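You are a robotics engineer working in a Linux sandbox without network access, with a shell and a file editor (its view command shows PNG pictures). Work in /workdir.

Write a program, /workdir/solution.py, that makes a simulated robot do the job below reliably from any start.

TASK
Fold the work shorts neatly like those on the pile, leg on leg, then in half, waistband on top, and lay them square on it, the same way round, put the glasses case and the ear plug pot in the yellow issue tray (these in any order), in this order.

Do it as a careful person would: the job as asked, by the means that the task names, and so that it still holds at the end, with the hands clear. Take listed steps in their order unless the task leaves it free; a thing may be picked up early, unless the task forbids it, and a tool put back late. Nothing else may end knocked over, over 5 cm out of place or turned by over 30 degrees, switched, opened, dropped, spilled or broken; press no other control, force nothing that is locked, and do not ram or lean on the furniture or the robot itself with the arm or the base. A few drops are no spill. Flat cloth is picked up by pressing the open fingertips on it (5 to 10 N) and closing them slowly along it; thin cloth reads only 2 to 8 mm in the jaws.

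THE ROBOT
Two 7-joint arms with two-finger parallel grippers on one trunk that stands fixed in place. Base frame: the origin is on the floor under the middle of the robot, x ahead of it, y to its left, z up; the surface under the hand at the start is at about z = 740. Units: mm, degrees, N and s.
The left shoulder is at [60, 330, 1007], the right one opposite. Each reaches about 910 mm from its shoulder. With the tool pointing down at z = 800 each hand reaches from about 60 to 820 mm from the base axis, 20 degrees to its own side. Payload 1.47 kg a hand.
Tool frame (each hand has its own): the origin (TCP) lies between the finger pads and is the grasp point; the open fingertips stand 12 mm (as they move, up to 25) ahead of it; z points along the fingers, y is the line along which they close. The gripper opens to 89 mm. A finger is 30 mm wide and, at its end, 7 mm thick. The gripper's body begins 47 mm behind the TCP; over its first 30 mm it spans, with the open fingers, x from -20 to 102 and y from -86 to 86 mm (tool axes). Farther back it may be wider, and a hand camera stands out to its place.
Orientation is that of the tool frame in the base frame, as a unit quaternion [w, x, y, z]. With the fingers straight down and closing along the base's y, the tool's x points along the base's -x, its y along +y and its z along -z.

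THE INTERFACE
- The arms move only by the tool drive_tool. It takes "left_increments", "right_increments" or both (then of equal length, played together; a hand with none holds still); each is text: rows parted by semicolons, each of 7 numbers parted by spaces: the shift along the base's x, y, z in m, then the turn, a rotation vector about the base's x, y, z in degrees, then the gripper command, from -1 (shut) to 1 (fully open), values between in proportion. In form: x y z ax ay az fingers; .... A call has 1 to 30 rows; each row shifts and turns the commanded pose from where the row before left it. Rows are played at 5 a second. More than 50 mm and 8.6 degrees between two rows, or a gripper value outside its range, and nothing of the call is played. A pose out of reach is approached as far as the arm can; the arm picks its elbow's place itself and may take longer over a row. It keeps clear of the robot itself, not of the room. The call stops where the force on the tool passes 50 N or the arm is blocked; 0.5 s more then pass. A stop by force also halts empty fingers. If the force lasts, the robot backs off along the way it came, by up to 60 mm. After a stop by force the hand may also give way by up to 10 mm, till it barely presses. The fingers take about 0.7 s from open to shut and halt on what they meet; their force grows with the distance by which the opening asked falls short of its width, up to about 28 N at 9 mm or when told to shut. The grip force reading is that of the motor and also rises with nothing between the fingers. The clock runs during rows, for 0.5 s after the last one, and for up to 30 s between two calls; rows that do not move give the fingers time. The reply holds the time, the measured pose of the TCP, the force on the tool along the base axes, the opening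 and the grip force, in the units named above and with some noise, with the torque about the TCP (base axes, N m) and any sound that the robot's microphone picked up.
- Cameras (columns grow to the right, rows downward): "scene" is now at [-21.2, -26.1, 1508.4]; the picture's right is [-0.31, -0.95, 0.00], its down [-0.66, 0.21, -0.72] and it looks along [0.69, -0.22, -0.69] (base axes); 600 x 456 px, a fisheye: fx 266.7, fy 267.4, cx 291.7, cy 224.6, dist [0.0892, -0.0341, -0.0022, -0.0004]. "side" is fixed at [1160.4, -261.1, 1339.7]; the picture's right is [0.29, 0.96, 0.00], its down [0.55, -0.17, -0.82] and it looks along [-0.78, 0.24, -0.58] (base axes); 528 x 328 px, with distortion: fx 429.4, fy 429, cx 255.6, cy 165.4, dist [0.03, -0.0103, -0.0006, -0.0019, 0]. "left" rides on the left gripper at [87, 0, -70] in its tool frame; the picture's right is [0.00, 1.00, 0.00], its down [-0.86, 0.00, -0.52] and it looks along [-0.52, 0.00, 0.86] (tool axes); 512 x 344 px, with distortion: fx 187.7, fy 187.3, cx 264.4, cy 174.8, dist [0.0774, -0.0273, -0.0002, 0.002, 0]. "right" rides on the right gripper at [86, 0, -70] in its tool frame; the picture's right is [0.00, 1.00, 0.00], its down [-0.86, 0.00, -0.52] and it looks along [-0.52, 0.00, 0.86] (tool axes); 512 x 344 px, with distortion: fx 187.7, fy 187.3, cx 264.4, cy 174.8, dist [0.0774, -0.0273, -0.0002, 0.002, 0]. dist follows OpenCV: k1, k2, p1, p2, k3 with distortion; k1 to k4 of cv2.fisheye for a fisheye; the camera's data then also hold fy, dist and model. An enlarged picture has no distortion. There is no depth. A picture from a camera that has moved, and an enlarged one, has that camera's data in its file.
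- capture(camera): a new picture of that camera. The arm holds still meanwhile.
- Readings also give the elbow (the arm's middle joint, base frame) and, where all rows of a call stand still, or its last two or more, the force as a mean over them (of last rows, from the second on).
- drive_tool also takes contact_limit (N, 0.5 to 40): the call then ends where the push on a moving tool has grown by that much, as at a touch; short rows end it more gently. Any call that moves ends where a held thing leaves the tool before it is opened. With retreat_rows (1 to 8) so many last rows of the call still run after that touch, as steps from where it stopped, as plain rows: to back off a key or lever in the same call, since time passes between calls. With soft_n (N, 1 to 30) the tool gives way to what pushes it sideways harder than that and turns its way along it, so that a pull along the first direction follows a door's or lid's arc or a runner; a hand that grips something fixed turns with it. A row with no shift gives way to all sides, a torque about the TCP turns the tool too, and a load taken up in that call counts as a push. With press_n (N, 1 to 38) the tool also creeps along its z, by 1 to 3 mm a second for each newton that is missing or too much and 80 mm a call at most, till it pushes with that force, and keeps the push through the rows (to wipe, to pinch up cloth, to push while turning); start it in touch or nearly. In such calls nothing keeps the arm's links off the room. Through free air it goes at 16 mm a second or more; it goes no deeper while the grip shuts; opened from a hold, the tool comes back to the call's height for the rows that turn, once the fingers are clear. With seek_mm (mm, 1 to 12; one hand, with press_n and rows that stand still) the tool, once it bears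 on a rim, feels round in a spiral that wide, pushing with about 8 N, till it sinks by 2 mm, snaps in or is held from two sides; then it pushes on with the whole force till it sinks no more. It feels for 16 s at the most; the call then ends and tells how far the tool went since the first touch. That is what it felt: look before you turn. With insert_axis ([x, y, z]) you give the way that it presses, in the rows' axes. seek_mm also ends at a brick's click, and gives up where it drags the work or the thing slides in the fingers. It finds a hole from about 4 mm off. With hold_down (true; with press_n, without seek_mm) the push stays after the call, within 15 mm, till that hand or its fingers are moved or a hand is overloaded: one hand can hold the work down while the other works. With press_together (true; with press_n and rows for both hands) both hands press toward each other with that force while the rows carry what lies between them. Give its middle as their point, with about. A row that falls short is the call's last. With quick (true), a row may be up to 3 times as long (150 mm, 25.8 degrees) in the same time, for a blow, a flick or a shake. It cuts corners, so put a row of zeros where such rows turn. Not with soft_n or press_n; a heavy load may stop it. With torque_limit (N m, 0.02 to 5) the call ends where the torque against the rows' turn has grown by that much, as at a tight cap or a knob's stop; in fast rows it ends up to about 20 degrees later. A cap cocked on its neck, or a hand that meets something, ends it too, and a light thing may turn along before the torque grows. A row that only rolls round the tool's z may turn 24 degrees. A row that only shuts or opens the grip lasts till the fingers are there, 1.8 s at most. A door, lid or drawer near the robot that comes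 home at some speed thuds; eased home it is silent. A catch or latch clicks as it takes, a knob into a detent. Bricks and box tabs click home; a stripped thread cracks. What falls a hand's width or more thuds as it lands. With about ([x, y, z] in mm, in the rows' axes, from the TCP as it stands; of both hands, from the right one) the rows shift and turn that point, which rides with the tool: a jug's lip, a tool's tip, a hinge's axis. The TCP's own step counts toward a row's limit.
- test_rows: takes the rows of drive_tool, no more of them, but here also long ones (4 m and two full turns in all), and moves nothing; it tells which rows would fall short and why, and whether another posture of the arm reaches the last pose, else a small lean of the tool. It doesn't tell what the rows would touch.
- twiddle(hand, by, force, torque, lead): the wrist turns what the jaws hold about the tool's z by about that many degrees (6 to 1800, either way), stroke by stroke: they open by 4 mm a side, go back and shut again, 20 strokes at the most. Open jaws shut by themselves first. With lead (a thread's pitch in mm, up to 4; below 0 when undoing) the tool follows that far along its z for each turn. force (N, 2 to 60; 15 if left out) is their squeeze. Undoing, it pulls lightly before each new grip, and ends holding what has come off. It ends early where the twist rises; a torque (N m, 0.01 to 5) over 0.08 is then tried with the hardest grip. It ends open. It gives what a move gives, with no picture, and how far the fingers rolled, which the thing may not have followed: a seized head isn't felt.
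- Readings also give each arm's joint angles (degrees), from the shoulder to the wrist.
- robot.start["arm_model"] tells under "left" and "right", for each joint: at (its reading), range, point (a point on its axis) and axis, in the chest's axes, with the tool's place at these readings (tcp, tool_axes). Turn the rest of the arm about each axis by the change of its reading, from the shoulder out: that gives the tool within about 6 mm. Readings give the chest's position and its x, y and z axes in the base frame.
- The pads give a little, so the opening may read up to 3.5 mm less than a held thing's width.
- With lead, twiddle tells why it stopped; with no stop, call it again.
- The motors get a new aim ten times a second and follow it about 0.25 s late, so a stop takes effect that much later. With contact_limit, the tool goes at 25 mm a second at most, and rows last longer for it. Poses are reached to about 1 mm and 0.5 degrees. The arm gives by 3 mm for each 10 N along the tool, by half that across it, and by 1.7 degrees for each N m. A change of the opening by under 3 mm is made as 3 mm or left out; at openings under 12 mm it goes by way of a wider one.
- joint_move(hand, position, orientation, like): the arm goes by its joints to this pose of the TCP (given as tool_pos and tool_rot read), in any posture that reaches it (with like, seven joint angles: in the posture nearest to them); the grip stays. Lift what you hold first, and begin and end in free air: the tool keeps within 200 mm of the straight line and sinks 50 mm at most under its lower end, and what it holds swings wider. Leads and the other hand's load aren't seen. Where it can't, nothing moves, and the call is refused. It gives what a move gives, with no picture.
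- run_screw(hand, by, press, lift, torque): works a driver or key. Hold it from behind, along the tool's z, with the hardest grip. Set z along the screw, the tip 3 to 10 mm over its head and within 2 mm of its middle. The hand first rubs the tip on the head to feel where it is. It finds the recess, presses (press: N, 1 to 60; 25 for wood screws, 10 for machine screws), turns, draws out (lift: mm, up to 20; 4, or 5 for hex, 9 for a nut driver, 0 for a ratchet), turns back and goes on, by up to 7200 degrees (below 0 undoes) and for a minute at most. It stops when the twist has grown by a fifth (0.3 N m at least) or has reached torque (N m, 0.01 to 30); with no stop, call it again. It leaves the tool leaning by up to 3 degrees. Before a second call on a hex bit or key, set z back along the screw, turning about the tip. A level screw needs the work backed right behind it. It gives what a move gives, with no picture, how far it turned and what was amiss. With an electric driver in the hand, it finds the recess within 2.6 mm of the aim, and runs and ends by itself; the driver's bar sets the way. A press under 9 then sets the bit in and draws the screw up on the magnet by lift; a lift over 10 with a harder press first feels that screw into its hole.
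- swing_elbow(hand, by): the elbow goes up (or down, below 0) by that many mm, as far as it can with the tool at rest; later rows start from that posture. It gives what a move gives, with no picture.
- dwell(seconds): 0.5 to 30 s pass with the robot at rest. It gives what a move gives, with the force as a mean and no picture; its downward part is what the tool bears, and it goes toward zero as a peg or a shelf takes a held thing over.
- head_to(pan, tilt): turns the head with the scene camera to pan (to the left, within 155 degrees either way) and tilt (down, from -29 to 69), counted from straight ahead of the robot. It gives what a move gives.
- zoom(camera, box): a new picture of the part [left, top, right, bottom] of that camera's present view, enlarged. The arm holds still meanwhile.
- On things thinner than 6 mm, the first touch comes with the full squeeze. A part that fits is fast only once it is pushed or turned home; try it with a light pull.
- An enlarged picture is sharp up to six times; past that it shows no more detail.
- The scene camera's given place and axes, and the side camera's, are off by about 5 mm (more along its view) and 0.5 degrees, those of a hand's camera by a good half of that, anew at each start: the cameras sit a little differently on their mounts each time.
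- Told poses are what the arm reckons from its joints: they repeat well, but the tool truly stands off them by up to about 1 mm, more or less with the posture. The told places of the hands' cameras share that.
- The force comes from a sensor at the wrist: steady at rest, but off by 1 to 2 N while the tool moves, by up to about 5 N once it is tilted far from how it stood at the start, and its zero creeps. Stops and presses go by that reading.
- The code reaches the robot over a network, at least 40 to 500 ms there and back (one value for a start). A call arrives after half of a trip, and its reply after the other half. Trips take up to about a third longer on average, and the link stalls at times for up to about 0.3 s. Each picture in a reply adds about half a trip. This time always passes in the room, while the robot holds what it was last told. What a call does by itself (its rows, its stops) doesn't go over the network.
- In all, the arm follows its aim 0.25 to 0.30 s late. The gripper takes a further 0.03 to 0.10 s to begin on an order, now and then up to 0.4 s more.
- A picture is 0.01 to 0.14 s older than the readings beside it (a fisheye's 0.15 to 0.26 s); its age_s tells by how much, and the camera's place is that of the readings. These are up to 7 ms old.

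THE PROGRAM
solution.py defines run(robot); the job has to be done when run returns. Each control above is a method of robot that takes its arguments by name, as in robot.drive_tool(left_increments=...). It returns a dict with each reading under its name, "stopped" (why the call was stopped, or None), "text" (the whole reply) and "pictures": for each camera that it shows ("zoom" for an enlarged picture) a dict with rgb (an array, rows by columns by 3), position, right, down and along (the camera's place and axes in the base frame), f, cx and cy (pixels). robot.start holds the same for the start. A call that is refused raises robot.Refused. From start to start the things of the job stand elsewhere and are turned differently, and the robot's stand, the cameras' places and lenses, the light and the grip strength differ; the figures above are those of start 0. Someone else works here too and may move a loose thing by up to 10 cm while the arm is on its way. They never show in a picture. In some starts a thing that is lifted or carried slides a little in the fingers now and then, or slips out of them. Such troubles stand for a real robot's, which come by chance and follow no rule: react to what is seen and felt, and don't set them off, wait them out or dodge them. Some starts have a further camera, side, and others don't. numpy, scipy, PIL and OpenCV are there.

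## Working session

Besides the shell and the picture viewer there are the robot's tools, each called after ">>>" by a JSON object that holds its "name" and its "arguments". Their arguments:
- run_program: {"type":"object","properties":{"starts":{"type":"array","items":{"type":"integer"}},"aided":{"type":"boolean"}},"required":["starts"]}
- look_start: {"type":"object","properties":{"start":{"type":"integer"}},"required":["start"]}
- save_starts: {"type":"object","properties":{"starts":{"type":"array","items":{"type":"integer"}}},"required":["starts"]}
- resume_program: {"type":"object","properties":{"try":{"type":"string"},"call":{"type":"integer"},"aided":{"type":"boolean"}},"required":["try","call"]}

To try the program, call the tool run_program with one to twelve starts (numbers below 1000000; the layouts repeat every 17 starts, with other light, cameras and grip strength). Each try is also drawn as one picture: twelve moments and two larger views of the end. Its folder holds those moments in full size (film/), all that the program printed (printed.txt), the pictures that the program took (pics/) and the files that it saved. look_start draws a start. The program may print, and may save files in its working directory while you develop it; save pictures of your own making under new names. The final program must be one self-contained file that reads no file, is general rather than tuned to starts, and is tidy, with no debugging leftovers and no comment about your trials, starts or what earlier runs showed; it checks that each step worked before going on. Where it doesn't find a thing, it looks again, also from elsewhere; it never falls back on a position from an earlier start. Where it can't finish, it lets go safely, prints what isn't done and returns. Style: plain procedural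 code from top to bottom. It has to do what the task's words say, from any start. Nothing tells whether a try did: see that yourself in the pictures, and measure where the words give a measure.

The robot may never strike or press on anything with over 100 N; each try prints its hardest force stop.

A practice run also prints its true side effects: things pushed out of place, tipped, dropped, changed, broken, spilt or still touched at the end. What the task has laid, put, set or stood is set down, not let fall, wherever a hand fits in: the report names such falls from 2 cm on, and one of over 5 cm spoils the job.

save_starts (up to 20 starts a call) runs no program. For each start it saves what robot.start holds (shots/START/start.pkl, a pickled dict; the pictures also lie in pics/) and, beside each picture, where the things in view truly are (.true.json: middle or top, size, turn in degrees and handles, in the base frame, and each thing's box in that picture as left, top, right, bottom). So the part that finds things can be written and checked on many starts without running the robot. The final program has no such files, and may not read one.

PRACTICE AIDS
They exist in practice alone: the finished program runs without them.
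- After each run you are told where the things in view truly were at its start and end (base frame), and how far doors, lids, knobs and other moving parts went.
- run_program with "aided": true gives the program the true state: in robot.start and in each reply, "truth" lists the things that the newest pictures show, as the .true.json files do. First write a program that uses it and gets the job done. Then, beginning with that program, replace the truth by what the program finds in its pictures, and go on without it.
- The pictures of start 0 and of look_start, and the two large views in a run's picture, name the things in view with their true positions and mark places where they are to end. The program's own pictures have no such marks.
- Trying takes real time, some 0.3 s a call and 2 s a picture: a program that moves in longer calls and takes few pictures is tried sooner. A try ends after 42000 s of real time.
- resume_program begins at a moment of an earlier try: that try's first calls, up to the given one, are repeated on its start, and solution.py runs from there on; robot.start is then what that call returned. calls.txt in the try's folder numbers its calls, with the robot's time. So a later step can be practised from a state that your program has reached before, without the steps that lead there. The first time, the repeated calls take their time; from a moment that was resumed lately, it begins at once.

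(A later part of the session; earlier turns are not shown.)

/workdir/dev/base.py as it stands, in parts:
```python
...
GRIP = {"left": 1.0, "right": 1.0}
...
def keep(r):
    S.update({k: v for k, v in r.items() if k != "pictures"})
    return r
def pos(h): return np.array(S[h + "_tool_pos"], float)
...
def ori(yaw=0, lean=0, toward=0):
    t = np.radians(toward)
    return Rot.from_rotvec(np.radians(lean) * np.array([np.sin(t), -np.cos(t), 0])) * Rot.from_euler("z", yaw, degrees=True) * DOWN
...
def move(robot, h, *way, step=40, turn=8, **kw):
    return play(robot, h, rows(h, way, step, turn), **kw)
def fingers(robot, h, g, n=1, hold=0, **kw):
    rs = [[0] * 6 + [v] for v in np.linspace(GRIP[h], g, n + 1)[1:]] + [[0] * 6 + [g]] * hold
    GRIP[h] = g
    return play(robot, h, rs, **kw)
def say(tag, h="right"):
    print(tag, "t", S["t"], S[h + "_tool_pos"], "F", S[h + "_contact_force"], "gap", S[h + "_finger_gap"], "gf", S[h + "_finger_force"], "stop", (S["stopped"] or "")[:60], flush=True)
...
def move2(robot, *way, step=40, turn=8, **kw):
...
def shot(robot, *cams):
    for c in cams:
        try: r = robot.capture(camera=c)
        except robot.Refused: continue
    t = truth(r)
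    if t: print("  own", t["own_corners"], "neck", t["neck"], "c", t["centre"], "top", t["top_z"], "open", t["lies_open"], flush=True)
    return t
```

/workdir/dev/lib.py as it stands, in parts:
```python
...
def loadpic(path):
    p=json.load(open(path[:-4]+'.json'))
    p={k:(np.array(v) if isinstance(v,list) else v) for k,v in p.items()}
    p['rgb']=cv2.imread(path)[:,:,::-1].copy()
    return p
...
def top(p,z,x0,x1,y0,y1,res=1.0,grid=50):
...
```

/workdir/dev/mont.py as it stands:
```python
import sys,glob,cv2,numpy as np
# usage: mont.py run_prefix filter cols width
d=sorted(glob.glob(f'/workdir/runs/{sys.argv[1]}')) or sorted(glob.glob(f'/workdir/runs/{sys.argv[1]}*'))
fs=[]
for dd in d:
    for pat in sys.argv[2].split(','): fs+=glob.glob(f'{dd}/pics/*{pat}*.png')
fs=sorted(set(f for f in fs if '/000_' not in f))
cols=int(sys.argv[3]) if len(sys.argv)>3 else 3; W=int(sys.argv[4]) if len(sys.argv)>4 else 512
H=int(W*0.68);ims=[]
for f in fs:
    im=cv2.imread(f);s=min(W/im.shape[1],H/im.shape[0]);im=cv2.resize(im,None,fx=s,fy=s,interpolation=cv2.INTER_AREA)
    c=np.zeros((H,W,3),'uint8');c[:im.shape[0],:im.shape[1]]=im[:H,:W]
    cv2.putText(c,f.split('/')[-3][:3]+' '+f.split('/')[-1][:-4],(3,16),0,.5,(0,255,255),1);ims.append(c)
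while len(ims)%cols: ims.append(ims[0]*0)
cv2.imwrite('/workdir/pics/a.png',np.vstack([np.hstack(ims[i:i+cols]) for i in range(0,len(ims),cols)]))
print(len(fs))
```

```bash
cd /workdir; ls runs/006_start1; tail -n 30 runs/006*/log.txt runs/006*/*/log.txt 2>/dev/null | sed 's/\.0\b//g'; python3 dev/mont.py 006 side 4 400
```

```text
calls.txt
film
film.png
log.txt
pics
printed.txt
solution.py
==> runs/006_start1/log.txt <==
O [ 250. -155.    0.]
home right 3.5 [-7.7, -14, -8.3, 117.9, -2, 76, -15.4]
home left 7.3 [4.8, -13.6, 12.1, 117.2, 3, 76.1, 15.6]
lean 6
touch t 14.6 [706, 7.6, 768.4] F [-0.3, 0.7, 1.9] gap 44.5 gf 0.4 stop stopped in row 7 (right hand): the force on the tool changed
pinched t 18.7 [705.8, 7.1, 770.1] F [-0.5, 0.4, 6.9] gap 7.9 gf 27.3 stop 
  own [[259, 167, 743], [264, -469, 744], [740, -336, 745], [728, 26, 750]] neck [735, -137, 742] c [495, -148, 743] top 761 open 1
touch t 23.9 [287.8, 128, 766.5] F [0.2, -0.1, 1.6] gap 44.5 gf 0 stop stopped in row 7 (left hand): the force on the tool changed 
pinched t 29.2 [289.5, 126.8, 767.2] F [0.5, -0.5, 7.2] gap 5.2 gf 27.8 stop 
  own [[263, 145, 742], [265, -469, 744], [740, -336, 745], [727, 27, 750]] neck [734, -137, 742] c [495, -145, 743] top 762 open 0.98
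l t 33.1 [258.5, 136.3, 921.6] F [1.7, -1, -1.2] gap 4.9 gf 28.2 stop 
r t 33.1 [681.9, 32.6, 850.7] F [-1.1, 0.9, -0.4] gap 7.9 gf 26.5 stop 
  own [[230, 149, 885], [265, -421, 745], [719, -271, 745], [700, 52, 814]] neck [711, -72, 742] c [474, -95, 773] top 914 open 0.86
  own [[266, -109, 955], [265, -421, 744], [719, -271, 745], [709, -66, 854]] neck [712, -74, 742] c [480, -161, 791] top 993 open 0.57
l t 42.2 [284.4, -354.2, 787.6] F [1, -0.7, -0.9] gap 4.9 gf 27.5 stop 
r t 42.2 [691.2, -219.5, 790.6] F [-0.7, 0.4, -0.1] gap 7.9 gf 26.8 stop 
  own [[266, -352, 749], [265, -421, 744], [719, -271, 745], [707, -196, 763]] neck [713, -83, 755] c [480, -223, 747] top 784 open 0.49
  own [[256, -360, 752], [265, -421, 744], [719, -271, 745], [704, -195, 764]] neck [712, -82, 755] c [480, -223, 747] top 770 open 0.49
  own [[256, -366, 752], [265, -421, 744], [719, -271, 745], [703, -199, 773]] neck [712, -82, 755] c [480, -223, 747] top 773 open 0.49

==> runs/006_start12/log.txt <==
O [ 400. -355.    0.]
home right 3.2 [-8.9, -13.9, -7.2, 117.8, -1.8, 76, -15.5]
home left 7.4 [8.7, -13.3, 8.7, 117.1, 2, 76.1, 16.7]
lean 26
touch t 13.3 [851.8, -192.9, 770.3] F [0.2, 0, 1.4] gap 44.5 gf 0.1 stop stopped in row 7 (right hand): the force on the tool changed
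pinched t 18.6 [855.1, -191.7, 771.6] F [-0.9, -0.1, 7] gap 8.7 gf 24 stop 
  own [[409, -34, 743], [416, -668, 744], [892, -536, 745], [879, -170, 749]] neck [887, -337, 742] c [646, -347, 743] top 763 open 1
touch t 23.7 [437.1, -72.7, 767.1] F [0, -0.3, 1.2] gap 44.8 gf 0.4 stop stopped in row 7 (left hand): the force on the tool changed 
pinched t 33.5 [439, -74.2, 768.2] F [1.4, 0.1, 7.2] gap 8.7 gf 6.6 stop 
  own [[414, -54, 742], [416, -668, 744], [892, -535, 745], [879, -170, 749]] neck [886, -337, 742] c [647, -344, 743] top 764 open 0.99
l t 37.4 [408.5, -14.9, 1032.5] F [1.1, -0.3, -1.2] gap 7.6 gf 3.1 stop 
r t 37.4 [820.7, -62.7, 912] F [-1.1, 0.3, 0.4] gap 8.4 gf 23.8 stop 
  own [[383, -2, 992], [424, -498, 744], [873, -322, 745], [848, -43, 881]] neck [853, -127, 753] c [622, -181, 809] top 1020 open 0.76
short left 36 [26.8, 10.5, 24.9, 107.1, 2.2, 40.5, 49] head pan, tilt: [-25.3, 53.4]
short right 9 [19.1, 54.1, -5, 60.2, -8.2, 36.7, 22.6] head pan, tilt: [-25.3, 53.4]
  own [[418, -149, 959], [424, -498, 745], [874, -323, 745], [859, -109, 858]] neck [856, -127, 742] c [630, -213, 790] top 993 open 0.62
STOP stopped in row 19 (left hand): the arm was blocked (forearm on something outside); the commanded pose is now the measured one
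short left 46 [55.4, 85.3, 17.3, 52.5, -6.8, -35, 51.6] stopped in row 19 (left hand): the arm was blocked (forearm on something outside); the commanded pose is now the measured one
l t 45.2 [448.8, -420.5, 815.1] F [0.9, 1, 1] gap 4.6 gf 26.4 stop stopped in row 19 (left hand): the arm was blocked (forearm 
r t 45.2 [837, -265.9, 791.8] F [-0.2, 0.1, 0.5] gap 8.4 gf 23.7 stop stopped in row 19 (left hand): the arm was blocked (forearm 
  own [[450, -445, 782], [422, -499, 742], [875, -322, 745], [857, -245, 762]] neck [851, -136, 760] c [634, -297, 750] top 822 open 0.49
  own [[423, -457, 747], [422, -499, 742], [875, -322, 745], [852, -237, 761]] neck [851, -136, 759] c [634, -297, 747] top 774 open 0.49
short left 55 [59.8, 99.2, 33.6, 24.9, -7.9, -21, 37.3] stops so far: 1
short right 55 [0.7, 57.9, 1.8, 67.3, -4.2, 28.7, 4.5] stops so far: 1
  own [[423, -457, 747], [422, -499, 742], [875, -322, 745], [854, -245, 769]] neck [851, -136, 759] c [634, -298, 747] top 774 open 0.49

==> runs/006_start14/log.txt <==
O [ 250. -355.    0.]
home right 3.6 [-8.2, -14.2, -7.8, 118, -2, 75.8, -15.2]
home left 7.7 [9.3, -13.2, 8, 117, 2, 76.3, 16.8]
lean 0
touch t 13.2 [702.4, -193.6, 767.7] F [0.1, 0.2, 1.3] gap 44.5 gf 0.1 stop stopped in row 7 (right hand): the force on the tool changed
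pinched t 17 [703.2, -194.2, 768.6] F [-1, -1.7, 6.9] gap 8.5 gf 28.3 stop 
  own [[256, -35, 743], [262, -670, 744], [738, -539, 745], [730, -177, 750]] neck [734, -341, 742] c [493, -349, 742] top 757 open 1
touch t 22.7 [285.2, -74.4, 765.8] F [0.1, 0.3, 1.9] gap 44.8 gf 0.1 stop stopped in row 7 (left hand): the force on the tool changed 
pinched t 28 [286, -75, 766.8] F [0.8, -0.4, 7.4] gap 4.5 gf 27.6 stop 
  own [[259, -59, 742], [263, -669, 745], [736, -538, 745], [730, -176, 750]] neck [732, -340, 742] c [492, -345, 743] top 764 open 0.97
l t 32.1 [258.6, -16.5, 1034.3] F [2.8, -0.9, -1.6] gap 4.5 gf 28 stop 
r t 32.1 [683.6, -62.7, 915.6] F [-2.2, 0, 0] gap 8 gf 28.1 stop 
  own [[231, -3, 997], [268, -492, 744], [722, -310, 745], [696, -39, 878]] neck [692, -112, 742] c [470, -175, 811] top 1030 open 0.73
  own [[269, -182, 955], [268, -492, 745], [722, -310, 744], [710, -104, 850]] neck [692, -113, 742] c [478, -216, 791] top 994 open 0.6
l t 39.4 [290.1, -426.6, 786.6] F [2, 1.4, -0.7] gap 4 gf 28.1 stop 
r t 39.4 [695.6, -258.2, 790.3] F [-1.9, -0.7, -0.2] gap 8 gf 27.6 stop 
  own [[272, -426, 749], [268, -493, 743], [722, -309, 744], [704, -236, 773]] neck [688, -116, 755] c [478, -283, 749] top 788 open 0.5
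  own [[269, -425, 751], [268, -492, 744], [722, -309, 744], [698, -226, 773]] neck [687, -116, 755] c [478, -283, 748] top 787 open 0.5
  own [[266, -437, 752], [268, -493, 744], [722, -309, 744], [703, -248, 780]] neck [687, -115, 753] c [479, -284, 747] top 783 open 0.5
15
```

View /workdir/pics/a.png

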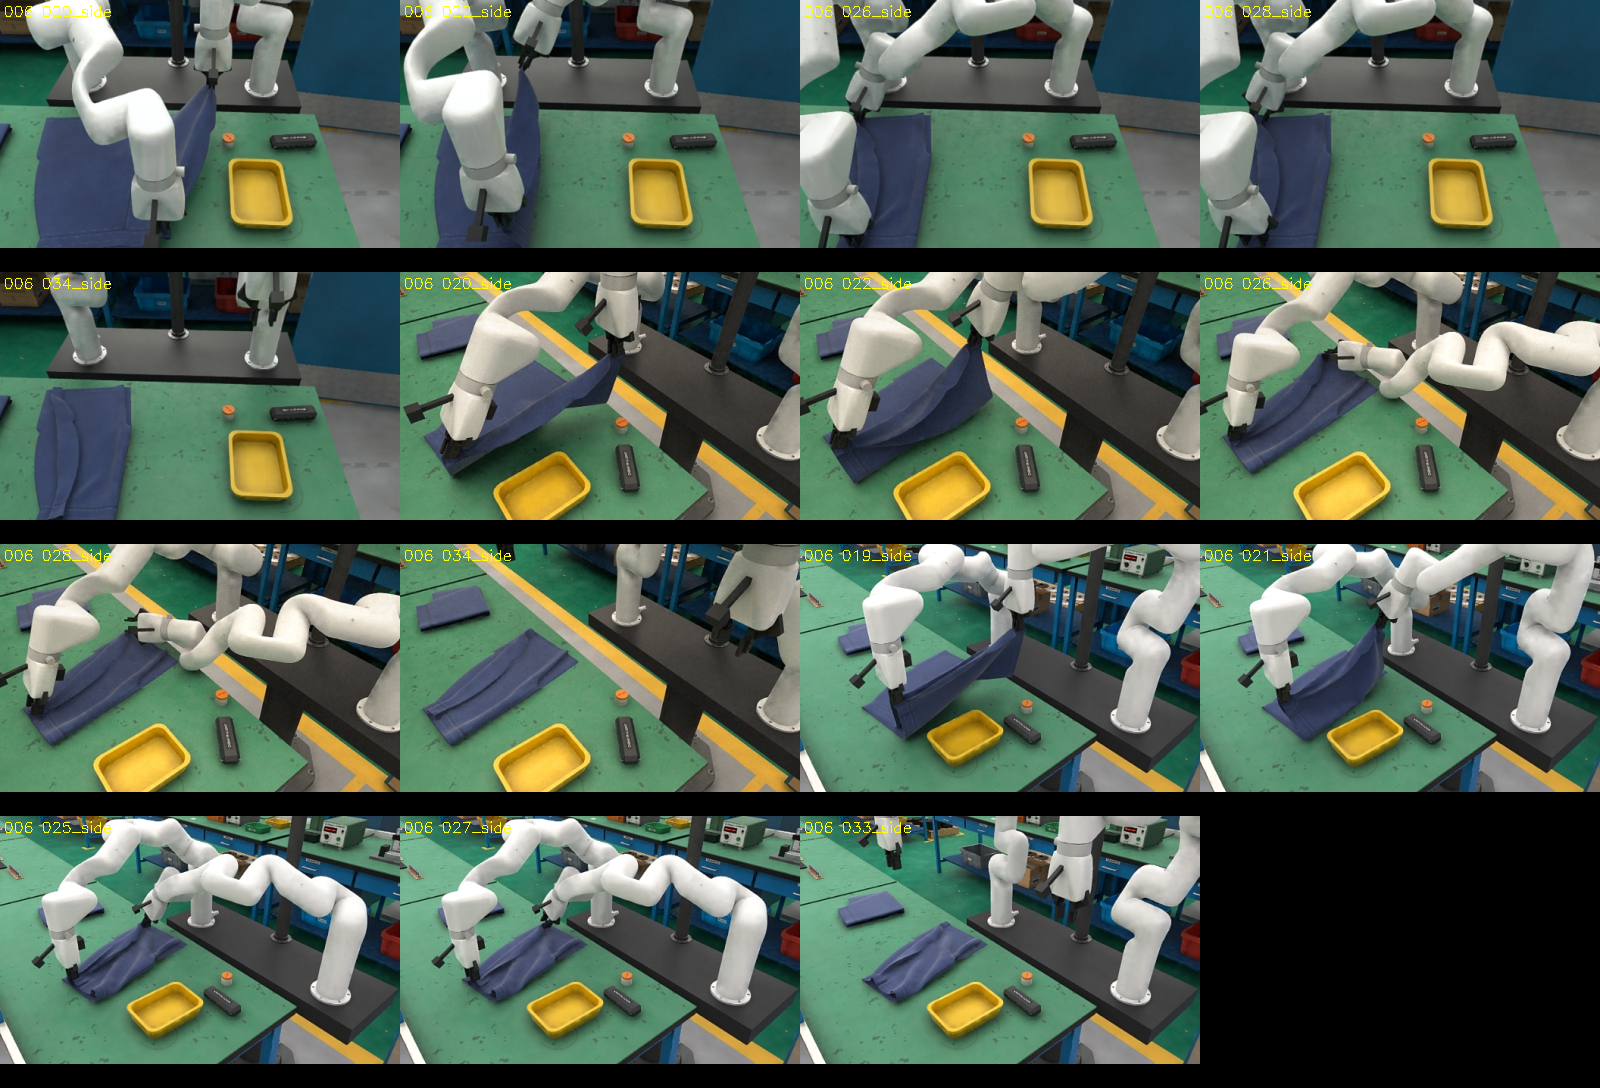

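```bash
cd /workdir
ls runs/006_start1/pics | grep -E 'left|right' | grep png; python3 - <<'E'
import sys,glob;sys.path.insert(0,'dev')
from lib import *
d='runs/006_start1/pics/'
r=sorted(glob.glob(d+'*right.png'));l=sorted(glob.glob(d+'*left.png'))
a=[cv2.imread(r[1]),cv2.imread(l[1])]
t=top(loadpic(r[-1]),750,220,760,-500,0,540/688)
cv2.imwrite('pics/a.png',np.hstack([np.vstack(a),t[:688]]))
E
```

```text
000_left.png
000_right.png
010_right.png
017_left.png
032_right.png
```

View /workdir/pics/a.png

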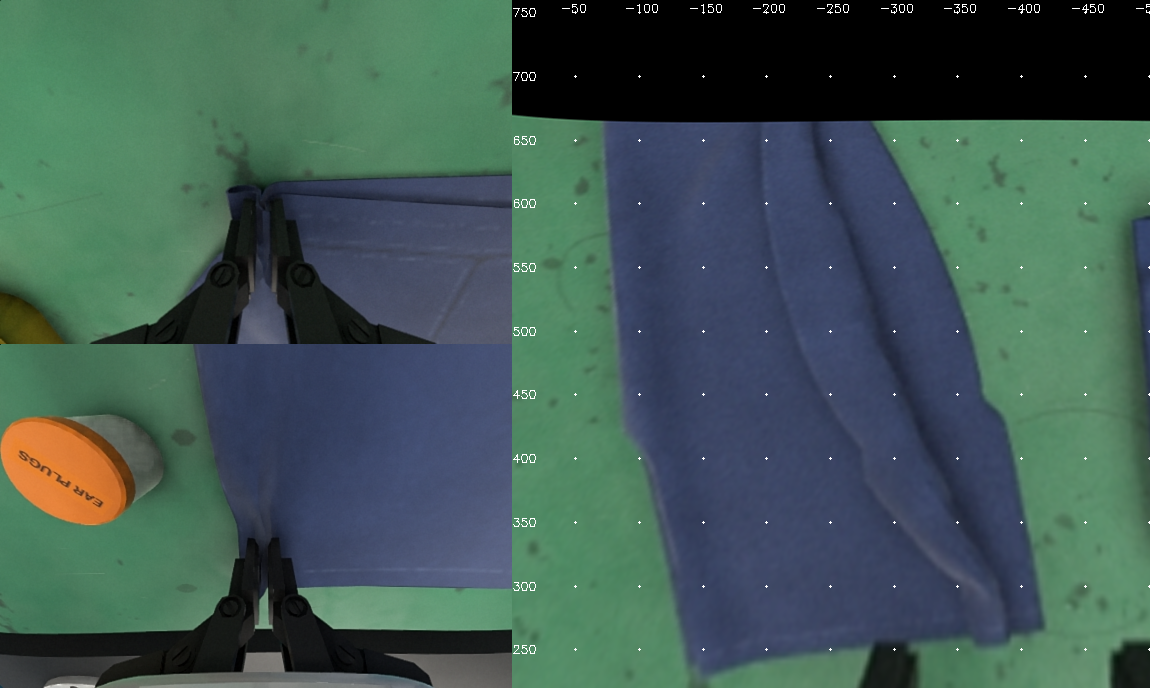

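```bash
cd /workdir; cat runs/005_start1/calls.txt | tr '\n' ';'; cat > dev/e4.py <<'E'
def run(robot):
    keep(robot.start); GRIP.update(left=-1, right=-1)
    say("start", "left")
    p = pos("left")
    move(robot, "left", p + [0, 0, 20])
    GRIP["left"] = 0.8
    move(robot, "left", p + [0, 0, 22], p + [0, 0, 22], p + [0, 0, 22])
    shot(robot, "left")
    move(robot, "left", p + [0, 0, -25], step=5, contact_limit=3); say("touch", "left")
    fingers(robot, "left", 0.8, 1, 1, press_n=7)
    fingers(robot, "left", 0.0, 6, 0, press_n=7); say("half", "left")
    shot(robot, "left")
    fingers(robot, "left", -1, 6, 1, press_n=7); say("pinched", "left")
    shot(robot, "left")
    l0, r0 = pos("left"), pos("right")
    QL2 = ori(180, 0, -60); QR2 = ori(180, 20, 0)
    move2(robot, (l0 + [0, 0, 60], r0 + [0, 0, 60]), step=15)
    shot(robot, "left", "side")
    move2(robot, ((l0 + [0, 0, 200], QL2), (r0 + [0, 0, 200], QR2)), step=25); say("mid", "left"); say("mid")
    shot(robot, "side")
    move2(robot, ((l0 + [0, -40, 350], ori(180, 25, -60)), (r0 + [0, -40, 350], QR2)), step=25); say("top", "left"); say("top")
    shot(robot, "side")
    move2(robot, (l0 + [0, 60, 260], r0 + [0, 60, 260]), step=25)
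    shot(robot, "side")
    move2(robot, ((l0 + [0, 230, 10], ori(180, 35, -90)), (r0 + [0, 230, 10], Rot.from_euler("x", -35, degrees=True) * QR2)), step=25); say("low", "left"); say("low")
    shot(robot, "side")
    GRIP.update(left=-0.3, right=-0.3)
    l0, r0 = pos("left"), pos("right")
    move2(robot, (l0, r0), (l0, r0), (l0, r0))
    move2(robot, (l0 + [0, 30, 30], r0 + [0, 30, 30]), (l0 + [0, 30, 100], r0 + [0, 30, 100]), step=15)
    move2(robot, (([350, 350, 1100], ori(180)), ([580, -100, 1100], ori(180))))
    t = shot(robot, "right", "side")
E
cat dev/base.py dev/e4.py > solution.py
```

```text
1 3.5 s joint_move;2 7.3 s joint_move;3 10.9 s drive_tool;4 13.3 s drive_tool;5 14.6 s drive_tool;6 22.6 s drive_tool;7 22.9 s capture;8 26.8 s drive_tool;9 29.1 s drive_tool;10 30.4 s drive_tool;11 36.5 s drive_tool;12 36.7 s capture;13 37.2 s capture;14 39.0 s drive_tool;15 39.3 s capture;16 42.6 s drive_tool;17 43.0 s capture;18 45.3 s drive_tool;19 45.7 s capture;20 46.1 s capture;
```

>>> {"name": "resume_program", "arguments": {"try": "runs/005_start1", "call": 13, "aided": true}}

```text
start 1: the program ran to its end; ended at 76 s after 25 calls; force stops 0; side effects: none; picture: runs/007_start1/film.png
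truly, at the start (base frame, mm): blue work shorts middle [488.0, -155.0, 743.0], its own corners (two of the hem, then the upper outer ends) [[250.0, 162.0, 747.0], [250.0, -472.0, 746.0], [729.0, -353.0, 747.0], [729.0, 39.0, 751.0]], the middle of its top edge [730.0, -155.0, 742.0], 100% lying open; glasses case middle [344.0, 396.0, 756.0], turned 7.0 degrees; yellow issue tray top [540.0, 265.0, 744.0], turned 0.0 degrees; ear plug pot middle [352.0, 194.0, 756.0], turned 43.0 degrees; issue tray middle [540.0, 265.0, 760.0], turned 0.0 degrees
truly, at the end (base frame, mm): blue work shorts middle [490.0, -8.0, 750.0], its own corners (two of the hem, then the upper outer ends) [[240.0, -96.0, 741.0], [243.0, -133.0, 742.0], [725.0, -48.0, 758.0], [723.0, -36.0, 745.0]], the middle of its top edge [738.0, -20.0, 769.0], 34% lying open; glasses case middle [344.0, 396.0, 756.0], turned 7.0 degrees; yellow issue tray top [540.0, 265.0, 744.0], turned 0.0 degrees; ear plug pot middle [352.0, 194.0, 756.0], turned 43.0 degrees; issue tray middle [540.0, 265.0, 760.0], turned 0.0 degrees
```

```bash
cd /workdir; d=$(ls -d runs/* | tail -1); echo $d; cat $d/log.txt | sed 's/\.0\b//g'; python3 dev/mont.py $(basename $d) side,left,right 4 400
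```

```text
runs/007_start1
start t 37.2 [280.2, -156.6, 766.2] F [0.5, 0.4, 6.3] gap 0 gf 23.1 stop 
  own [[245, 127, 744], [251, -440, 744], [732, -327, 745], [728, 19, 750]] neck [728, -154, 766] c [490, -155, 743] top 771 open 0.95
touch t 42.8 [280.4, -156.7, 758.7] F [0.6, -0.2, 1.4] gap 79.9 gf 0.6 stop stopped in row 8 (left hand): the force on the tool changed 
half t 46.2 [281.7, -158.3, 766.3] F [1.1, 0.8, 9.1] gap 43.2 gf 2.2 stop 
  own [[235, 105, 744], [244, -424, 744], [729, -327, 745], [722, 19, 750]] neck [728, -154, 766] c [487, -155, 744] top 776 open 0.91
pinched t 54.8 [281.1, -157.2, 767.6] F [0.1, 0.5, 7.3] gap 8.8 gf 5.7 stop 
  own [[226, 86, 745], [237, -411, 744], [725, -328, 745], [716, 20, 750]] neck [728, -154, 766] c [484, -157, 744] top 783 open 0.89
  own [[229, 75, 744], [238, -395, 744], [724, -306, 745], [718, -2, 750]] neck [728, -154, 825] c [484, -155, 757] top 827 open 0.81
mid t 59.8 [281, -157.3, 966.1] F [2, -0.1, -1.5] gap 4 gf 24.8 stop 
mid t 59.8 [704.7, -156, 970.2] F [-1.6, 1, -1.3] gap 6.5 gf 6.1 stop 
  own [[239, -57, 742], [246, -261, 743], [727, -173, 775], [723, -133, 775]] neck [729, -154, 967] c [489, -155, 847] top 971 open 0.26
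top t 62.5 [281.5, -197.4, 1118.4] F [2.1, -1, -2.3] gap 4 gf 24.7 stop 
top t 62.5 [705.8, -195.3, 1121.7] F [-1.3, 0.8, -1.5] gap 6.5 gf 5.5 stop 
  own [[236, -187, 851], [240, -215, 850], [727, -214, 926], [724, -185, 925]] neck [730, -193, 1119] c [490, -198, 997] top 1125 open 0.09
  own [[237, -97, 759], [241, -125, 759], [728, -120, 836], [724, -92, 834]] neck [731, -93, 1028] c [490, -103, 907] top 1034 open 0.1
short left 71 [61.1, -13.3, -6.8, 161.3, 76.1, 14.5, -18.1] head pan, tilt: [-17.9, 64.8]
short right 83 [40.7, 74.5, -9.4, 24.5, -23.2, 80.5, 37.7] head pan, tilt: [-17.9, 64.8]
low t 68.2 [280.7, 33.4, 836.3] F [2, -1.3, -1.3] gap 4 gf 24.9 stop 
low t 68.2 [705.3, 28.2, 849.6] F [-1, 1, -0.4] gap 6.5 gf 5.7 stop 
  own [[240, -97, 741], [242, -134, 742], [724, -48, 759], [722, -35, 745]] neck [729, 28, 845] c [489, -2, 766] top 845 open 0.32
short left 93 [58.5, -17.4, -6.2, 163.7, 68.7, 15.8, -12.3] head pan, tilt: [-17.9, 64.8]
short right 103 [41.6, 74, -13.1, 25.4, -19.7, 80, 36.7] head pan, tilt: [-17.9, 64.8]
  own [[240, -96, 741], [243, -133, 742], [725, -48, 758], [723, -36, 745]] neck [738, -20, 769] c [490, -8, 750] top 776 open 0.34
12
```

View /workdir/pics/a.png

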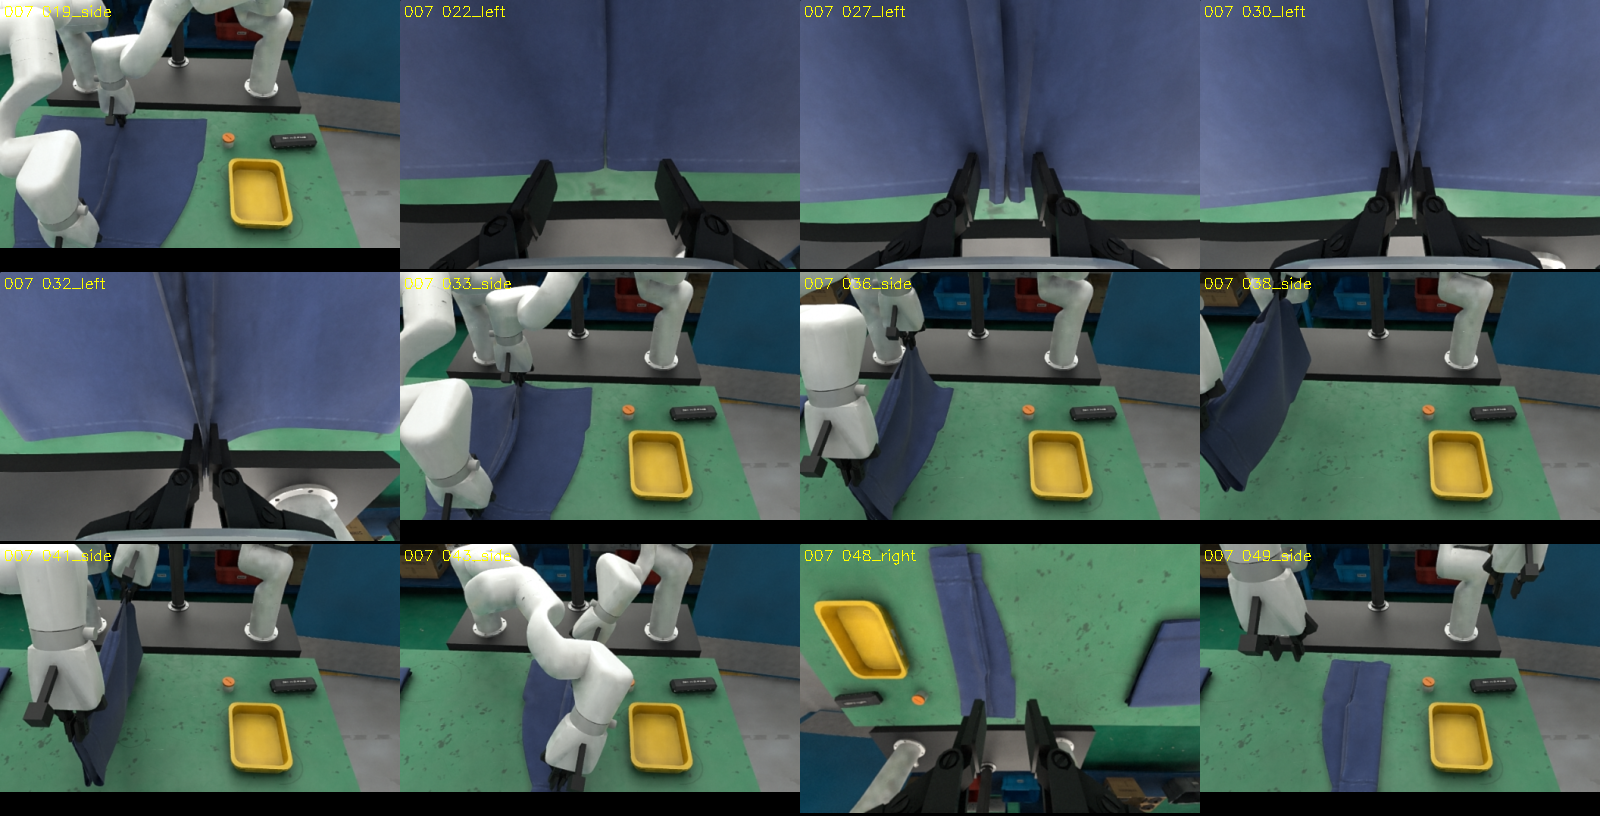

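```bash
cd /workdir
cat > dev/base.py <<'E'
import numpy as np, cv2
from scipy.spatial.transform import Rotation as Rot

S = {}
def print(*a, **k):
    with open('log.txt', 'a') as f: f.write(' '.join(str(v) for v in a) + '\n')
GRIP = {"left": 1.0, "right": 1.0}
DOWN = Rot.from_quat([0, 1, 0, 0])
SH = {"left": np.array([60, 330, 1007.]), "right": np.array([60, -330, 1007.])}
L, R = "left", "right"
def keep(r):
    S.update({k: v for k, v in r.items() if k != "pictures"})
    return r
def pos(h): return np.array(S[h + "_tool_pos"], float)
def rot(h):
    w, x, y, z = S[h + "_tool_rot"]
    return Rot.from_quat([x, y, z, w])
def tip(h): return pos(h) + rot(h).apply([0, 0, 25])
def way(az): return np.array([np.cos(np.radians(az)), np.sin(np.radians(az)), 0])
def ori(yaw, lean=(0, 0)):
    return Rot.from_rotvec(np.radians([lean[1], -lean[0], 0])) * Rot.from_euler("z", yaw, degrees=True) * DOWN
def stretch(h, P, Q):
    z = Q.apply([0, 0, 1]); d = np.array(P) - 272 * z - SH[h]; a = d @ z
    return np.hypot(a, np.linalg.norm(d - a * z) - 76)
def aim(h, P, yaw, lean=(0, 0), along=None, far=634, most=60):
    P = np.array(P, float); out = (P - SH[h])[:2]; out /= np.linalg.norm(out)
    if along is not None: out = way(along)[:2] * np.sign(way(along)[:2] @ out)
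    for e in range(0, 90):
        l = np.array(lean, float)[:2] + e * out; Q = ori(yaw, l)
        if stretch(h, P, Q) < far or (e and np.linalg.norm(l) > most): break
    return (P - Q.apply([0, 0, 25]), Q)
def text(rs): return "; ".join(" ".join("%.5f" % v for v in r) for r in rs)
def move(robot, left=(), right=(), step=40, turn=8, **kw):
    paths = {h: list(w) for h, w in ((L, left), (R, right)) if len(w)}
    cur = {h: (pos(h), rot(h)) for h in paths}; out = {h: [] for h in paths}
    for i in range(max(map(len, paths.values()))):
        d = {}
        for h, w in paths.items():
            t = w[min(i, len(w) - 1)]
            if not isinstance(t, tuple): t = (t, cur[h][1])
            d[h] = (np.array(t[0], float) - cur[h][0], np.degrees((t[1] * cur[h][1].inv()).as_rotvec())); cur[h] = (np.array(t[0], float), t[1])
        n = int(max([1] + [max(np.ceil(np.linalg.norm(a) / step), np.ceil(np.linalg.norm(b) / turn)) for a, b in d.values()]))
        for h in d: out[h] += [[*(d[h][0] / n / 1000), *(d[h][1] / n), GRIP[h]]] * n
    for i in range(0, max(map(len, out.values())), 30):
        r = keep(robot.drive_tool(**{h + "_increments": text(o[i:i + 30]) for h, o in out.items()}, **kw))
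        if r["stopped"]: break
    if "contact_limit" not in kw:
        if r["stopped"]: print("STOP", r["stopped"][:90])
        for h in paths:
            e = np.linalg.norm(pos(h) - cur[h][0])
            if e > 8: print("  short", h, round(e), "aim", cur[h][0].round(), "at", S[h + "_tool_pos"], S[h + "_joint angles"])
    return r
def fingers(robot, h, g, n=1, hold=0, **kw):
    rs = [[0] * 6 + [v] for v in np.linspace(GRIP[h], g, n + 1)[1:]] + [[0] * 6 + [g]] * hold
    GRIP[h] = g
    return keep(robot.drive_tool(**{h + "_increments": text(rs)}, **kw))
def say(tag, *hs):
    for h in hs: print(tag, h[0], "t", S["t"], "tip", tip(h).round().astype(int).tolist(), "F", S[h + "_contact_force"], "gap", S[h + "_finger_gap"], "gf", S[h + "_finger_force"], "j", [round(a) for a in S[h + "_joint angles"]])
def truth(r, name="blue work shorts"):
    for a in r.get("truth") or []:
        if a["name"] == name: return a
def quat(q):
    x, y, z, w = q.as_quat(); return [float(w), float(x), float(y), float(z)]
def home(robot, h, P, Q):
    az = np.degrees(np.arctan2(P[1] - SH[h][1], P[0] - 60)) * (1 if h == R else -1)
    keep(robot.joint_move(hand=h, position=[float(v) for v in P], orientation=quat(Q), like=[float(az), 0, 0, 110, 0, 70, 0]))
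def opening(mm): return mm / 44.5 - 1
DRY = False
def pinch(robot, h, P, yaw, mm, lean=(0, 0), n=7, over=True):
    GRIP[h] = opening(mm)
    T, Q = aim(h, P, yaw, lean, along=yaw)
    z, x = Q.apply([0, 0, 1]), Q.apply([1, 0, 0])
    T = T + z * (12 * (mm / 89) ** 2.5) + np.sign(x[2]) * x * min(10, 50 * abs(x[2]))
    if DRY:
        move(robot, **{h: [(T + [0, 0, 80], Q), (T + [0, 0, 30], Q)]}); say("dry pinch lean %d" % np.degrees(np.arccos(-z[2])), h); return
    move(robot, **{h: [(T + [0, 0, 60], Q)] * over + [(T + [0, 0, 14], Q), (T + [0, 0, 14], Q)]})
    move(robot, **{h: [T + [0, 0, -14]]}, step=5, contact_limit=3)
    fingers(robot, h, GRIP[h], 1, 0, press_n=n)
    fingers(robot, h, -1, max(4, int(mm / 8)), 0, press_n=n); say("pinched lean %d" % np.degrees(np.arccos(-z[2])), h)
def shot(robot, *cams):
    if DRY: return
    t = None
    for c in cams:
        try: r = robot.capture(camera=c)
        except robot.Refused: continue
        t = truth(r) or t
    if t: print("  own", t["own_corners"], "neck", t["neck"], "c", t["centre"], "top", t["top_z"], "open", t["lies_open"])
    return t
def project(p, P):
    d = np.asarray(P, float) - p['position']
    x = d @ p['right']; y = d @ p['down']; z = d @ p['along']
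    k = p.get('dist'); m = p.get('model')
    if m == 'fisheye':
        r = np.hypot(x, y) + 1e-9; t = np.arctan2(r, z); t2 = t * t
        s = t * (1 + t2 * (k[0] + t2 * (k[1] + t2 * (k[2] + t2 * k[3])))) / r
        u, v = x * s, y * s; ok = t < 1.25
    else:
        ok = z > 1; z = np.maximum(z, 1); u, v = x / z, y / z
        if k is not None:
            r2 = u * u + v * v; ok &= r2 < 3.0; s = 1 + r2 * (k[0] + r2 * (k[1] + r2 * k[4]))
            u, v = u * s + 2 * k[2] * u * v + k[3] * (r2 + 2 * u * u), v * s + k[2] * (r2 + 2 * v * v) + 2 * k[3] * u * v
    return np.where(ok, p['cx'] + p['f'] * u, -1e4), np.where(ok, p['cy'] + p.get('fy', p['f']) * v, -1e4)
def cloth_points(p, z, near):
    X, Y = np.meshgrid(np.arange(100, 1100, 2.), np.arange(-1100, 400, 2.), indexing="ij")
    u, v = project(p, np.stack([X, Y, X * 0 + z], -1))
    im = cv2.remap(p["rgb"], u.astype("f"), v.astype("f"), cv2.INTER_LINEAR).astype(int)
    m = ((im[..., 2] - im[..., 1] > 3) & (im[..., 2] - im[..., 0] > 12)).astype("uint8")
    m = cv2.morphologyEx(cv2.morphologyEx(m, cv2.MORPH_OPEN, np.ones((3, 3))), cv2.MORPH_CLOSE, np.ones((3, 3)))
    n, lab = cv2.connectedComponents(m)
    k = lab[np.unravel_index(np.argmin(np.hypot(X - near[0], Y - near[1]) + 1e4 * (m == 0)), m.shape)]
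    return np.stack([X[lab == k], Y[lab == k]], -1)
E
cat > dev/e5.py <<'E'
def line(H, phi, span, zN, leanL, leanR):
    N = H + span * way(-phi); N[2] = zN
    side = way(-90 - phi)
    return aim(L, H, 180 - phi, leanL * side), aim(R, N, 180 - phi, leanR * side)
def fold1(robot, O, V):
    up = 30 * DRY
    H = O + [28, 0, 745]
    pinch(robot, L, H, 180, 89)
    if not DRY:
        move(robot, left=[pos(L) + [0, 0, 12]])
        pinch(robot, L, H, 180, V.get("hgap", 60), over=False)
    shot(robot, L)
    H = tip(L)
    dy = max(0, -150 - H[1])
    if dy > 10:
        move(robot, left=[pos(L) + [0, 0, 20], aim(L, H + [0, dy * 0.9, dy * 0.8], 180, (0, -30))], step=25)
    t = shot(robot, "scene", "side")
    N = O + [455, 0, 745]; yaw = 180
    if t:
        e = np.array(t["own_corners"][3]) - t["own_corners"][2]; az = np.degrees(np.arctan2(e[1], e[0])) - 90
        N = np.array(t["neck"]) - 25 * way(az); N[2] = 745; yaw = 180 + az
    span = 430
    pinch(robot, R, N, yaw, 45)
    shot(robot, R)
    H, N = tip(L), tip(R)
    yf = min(O[1] + 255, -40); xf = O[0] - 10
    phi0 = V.get("phi0", 25); run = V.get("run", 330)
    ph = np.linspace(phi0, 0, 9); d = np.array([way(90 - a) for a in (ph[1:] + ph[:-1]) / 2]) * run / 8
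    Hs = np.vstack([[0, 0, 0], np.cumsum(d, 0)]); Hs += np.array([xf, yf - Hs[-1][1], 0])
    zH = 742 + np.array([262, 236, 215, 190, 160, 125, 88, 50, 14]) + up
    zN = 742 + np.array([215, 195, 178, 158, 133, 104, 74, 43, 14]) + up
    Hs[:, 2] = zH
    path = [line(Hs[i], ph[i], span, zN[i], [50, 45, 40, 35, 30, 30, 35, 40, 45][i], [0, 0, 0, 0, 5, 10, 15, 20, 25][i]) for i in range(9)]
    cur = np.degrees(-np.arctan2(N[1] - H[1], N[0] - H[0]))
    a = line(np.array([H[0], H[1], max(H[2], 830)]), cur, min(span, np.linalg.norm((N - H)[:2])), 830, 25, 0)
    b = line(np.array([H[0], H[1], 1030]), max(cur, phi0), span, 975, 45, 0)
    c = line(Hs[0] + [0, 0, 20], phi0, span, zN[0] + 20, 50, 0)
    move(robot, [a[0], b[0]], [a[1], b[1]], step=30); say("lifted", L, R)
    move(robot, [c[0], c[0], c[0]], [c[1]], step=25); say("over", L, R)
    shot(robot, "side")
    move(robot, [p[0] for p in path[:5]], [p[1] for p in path[:5]], step=22); say("half", L, R)
    shot(robot, "side")
    e = line(np.array([xf, yf + 8, 756 + up]), 0, span, 756 + up, 45, 25)
    move(robot, [p[0] for p in path[5:]] + [e[0]], [p[1] for p in path[5:]] + [e[1]], step=22); say("laid", L, R)
    shot(robot, "side")
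    GRIP.update(left=opening(28), right=opening(28))
    move(robot, [pos(L)] * 2 + [pos(L) + [0, 35, 12], pos(L) + [0, 70, 80]], [pos(R)] * 2 + [pos(R) + [-10, 30, 12], pos(R) + [-30, 30, 80]], step=20)
    return xf, yf
def fold2(robot, O, V, xf, yf):
    up = 30 * DRY
    move(robot, [aim(L, [400, 250, 1000], 150)], [aim(R, [xf + 330, yf - 110, 1090], 180, (15, 0))])
    say("look", R)
    xw, yl, yr = xf + 455, yf + 30, yf - 250
    if not DRY:
        pts = cloth_points(robot.capture(camera=R)["pictures"][R], 750, [xf + 200, yf - 100]); shot(robot, "side")
        top = pts[(pts[:, 1] < yf - 20) & (pts[:, 1] > yf - 120)]; xw = np.percentile(top[:, 0], 99.7)
        band = pts[abs(pts[:, 0] - (xw - 268)) < 20]; yl, yr = band[:, 1].max(), band[:, 1].min()
        print("piece", xw, yl, yr, "near", pts[:, 0].min())
    P1 = np.array([xw - 268, yl - 22, 750]); P2 = np.array([xw - 268, yr + 24, 750])
    move(robot, [aim(L, P1 + [0, 100, 150], 100, (0, -12))], [aim(R, P2 + [0, -30, 150], 90)])
    pinch(robot, R, P2, 90, V.get("cgap", 55), n=V.get("cn", 9)); shot(robot, R)
    pinch(robot, L, P1, 90, V.get("cgap", 55), (0, -12), n=V.get("cn", 9)); shot(robot, L)
    P1, P2 = tip(L), tip(R); w = P1[1] - P2[1]
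    def both(x, z, lean):
        return aim(L, [x, P1[1], z + up], 90, (lean, -15)), aim(R, [x, P2[1], z + up], 90, (lean, 0))
    xe = O[0] + 100
    path = [both(P1[0], 800, 0), both(P1[0] + 20, 1020, 10), both(xe + 300, 1015, 20)]
    move(robot, [p[0] for p in path], [p[1] for p in path], step=25); say("hang", L, R)
    shot(robot, "side")
    path = [both(xe + 300 - 37.5 * i, 742 + z, l) for i, (z, l) in enumerate(zip([262, 236, 215, 190, 160, 125, 88, 50, 18], [20, 20, 20, 20, 25, 30, 35, 40, 40]))]
    move(robot, [p[0] for p in path], [p[1] for p in path], step=20); say("laid2", L, R)
    shot(robot, "side")
    GRIP[L] = opening(36)
    move(robot, left=[pos(L)] * 2 + [pos(L) + [-40, 10, 15], pos(L) + [-60, 30, 90]], step=20)
    move(robot, left=[aim(L, [O[0] + 200, P1[1] + 60, 1080], 120, (0, -10))]); say("look", L)
    shot(robot, L, "side")
def transfer(robot, O, V):
    up = 30 * DRY
    from scipy.interpolate import CubicHermiteSpline
    P = tip(R); Lt = 250; az0 = 225
    G = O + [80 + 22, -600, 0]; az1 = 229
    a0 = P - Lt * way(az0); a1 = G - Lt * way(az1)
    d = np.linalg.norm((a1 - a0)[:2])
    sp = CubicHermiteSpline([0, 1], [a0[:2], a1[:2]], [way(275)[:2] * d, way(az1)[:2] * d * 0.8])
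    pts = [(a0 + Lt * way(a), a) for a in np.linspace(az0, 275, 5)[1:-1]]
    for s in np.linspace(0, 1, 16):
        v = sp(s, 1); a = np.degrees(np.arctan2(v[1], v[0])) % 360
        pts.append((np.r_[sp(s), 0] + Lt * way(a), a))
    path = []
    for p, a in pts:
        z = np.interp(p[1] - O[1], [-520, -420, -300, -180], [790, 805, 805, 765]) + up
        path.append(aim(R, [p[0], p[1], z], 90 + a - az0, 30 * way(a - az0)))
    print([(p.round().astype(int).tolist()[:2], round(a)) for p, a in pts[::3]])
    for seg in (path[:6], path[6:11], path[11:15], path[15:]):
        move(robot, right=seg, step=20); say("drag", R)
        shot(robot, "scene", "side")
    GRIP[R] = opening(36)
    move(robot, right=[pos(R)] * 2 + [pos(R) + [-40, 10, 15], pos(R) + [-60, 30, 90]], step=20)
    move(robot, right=[aim(R, O + [260, -480, 1060], 160, (10, -5))]); say("look", R)
    shot(robot, R, "scene")
def run(robot):
    keep(robot.start); V = {}
    sh = truth(robot.start)
    O = np.array([sh["own_corners"][0][0], sh["centre"][1], 0.0]); print("O", O)
    home(robot, R, [400, -650, 1050], ori(150))
    home(robot, L, [450, 150, 1050], ori(180))
    xf, yf = fold1(robot, O, V)
    fold2(robot, O, V, xf, yf)
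    transfer(robot, O, V)
E
(cat dev/base.py; echo "DRY = True"; cat dev/e5.py) > solution.py
```

```text
(no output)
```

>>> {"name": "run_program", "arguments": {"starts": [12,14], "aided": true}}

```text
start 12: the program ran to its end; ended at 88 s after 24 calls; force stops 0; side effects: none; picture: runs/008_start12/film.png
truly, at the start (base frame, mm): blue work shorts middle [638.0, -355.0, 743.0], its own corners (two of the hem, then the upper outer ends) [[400.0, -38.0, 747.0], [400.0, -672.0, 746.0], [879.0, -553.0, 747.0], [879.0, -161.0, 751.0]], the middle of its top edge [880.0, -355.0, 742.0], 100% lying open; glasses case middle [476.0, 131.0, 756.0], turned -34.0 degrees; yellow issue tray top [690.0, 65.0, 744.0], turned 0.0 degrees; ear plug pot middle [389.0, 11.0, 756.0], turned 172.0 degrees; issue tray middle [690.0, 65.0, 760.0], turned 0.0 degrees
truly, at the end (base frame, mm): blue work shorts middle [638.0, -355.0, 743.0], its own corners (two of the hem, then the upper outer ends) [[400.0, -38.0, 747.0], [400.0, -672.0, 746.0], [879.0, -553.0, 747.0], [879.0, -161.0, 751.0]], the middle of its top edge [880.0, -355.0, 742.0], 100% lying open; glasses case middle [476.0, 131.0, 756.0], turned -34.0 degrees; yellow issue tray top [690.0, 65.0, 744.0], turned 0.0 degrees; ear plug pot middle [389.0, 11.0, 756.0], turned 172.0 degrees; folded work shorts middle [613.0, -863.0, 764.0], turned -99.0 degrees; folded work shorts middle [595.0, -865.0, 748.0], turned -101.0 degrees; issue tray middle [690.0, 65.0, 760.0], turned 0.0 degrees

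start 14: the program ran to its end; ended at 81 s after 25 calls; force stops 0; side effects: none; picture: runs/008_start14/film.png
truly, at the start (base frame, mm): blue work shorts middle [488.0, -355.0, 743.0], its own corners (two of the hem, then the upper outer ends) [[250.0, -38.0, 747.0], [250.0, -672.0, 746.0], [729.0, -553.0, 747.0], [729.0, -161.0, 751.0]], the middle of its top edge [730.0, -355.0, 742.0], 100% lying open; glasses case middle [377.0, 141.0, 756.0], turned 179.0 degrees; yellow issue tray top [540.0, 65.0, 744.0], turned 0.0 degrees; ear plug pot middle [286.0, 70.0, 756.0], turned 35.0 degrees; issue tray middle [540.0, 65.0, 760.0], turned 0.0 degrees
truly, at the end (base frame, mm): blue work shorts middle [488.0, -355.0, 743.0], its own corners (two of the hem, then the upper outer ends) [[250.0, -38.0, 747.0], [250.0, -672.0, 746.0], [729.0, -553.0, 747.0], [729.0, -161.0, 751.0]], the middle of its top edge [730.0, -355.0, 742.0], 100% lying open; glasses case middle [377.0, 141.0, 756.0], turned 179.0 degrees; yellow issue tray top [540.0, 65.0, 744.0], turned 0.0 degrees; ear plug pot middle [286.0, 70.0, 756.0], turned 35.0 degrees; folded work shorts middle [478.0, -853.0, 764.0], turned -95.0 degrees; folded work shorts middle [459.0, -858.0, 748.0], turned -98.0 degrees; issue tray middle [540.0, 65.0, 760.0], turned 0.0 degrees
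```

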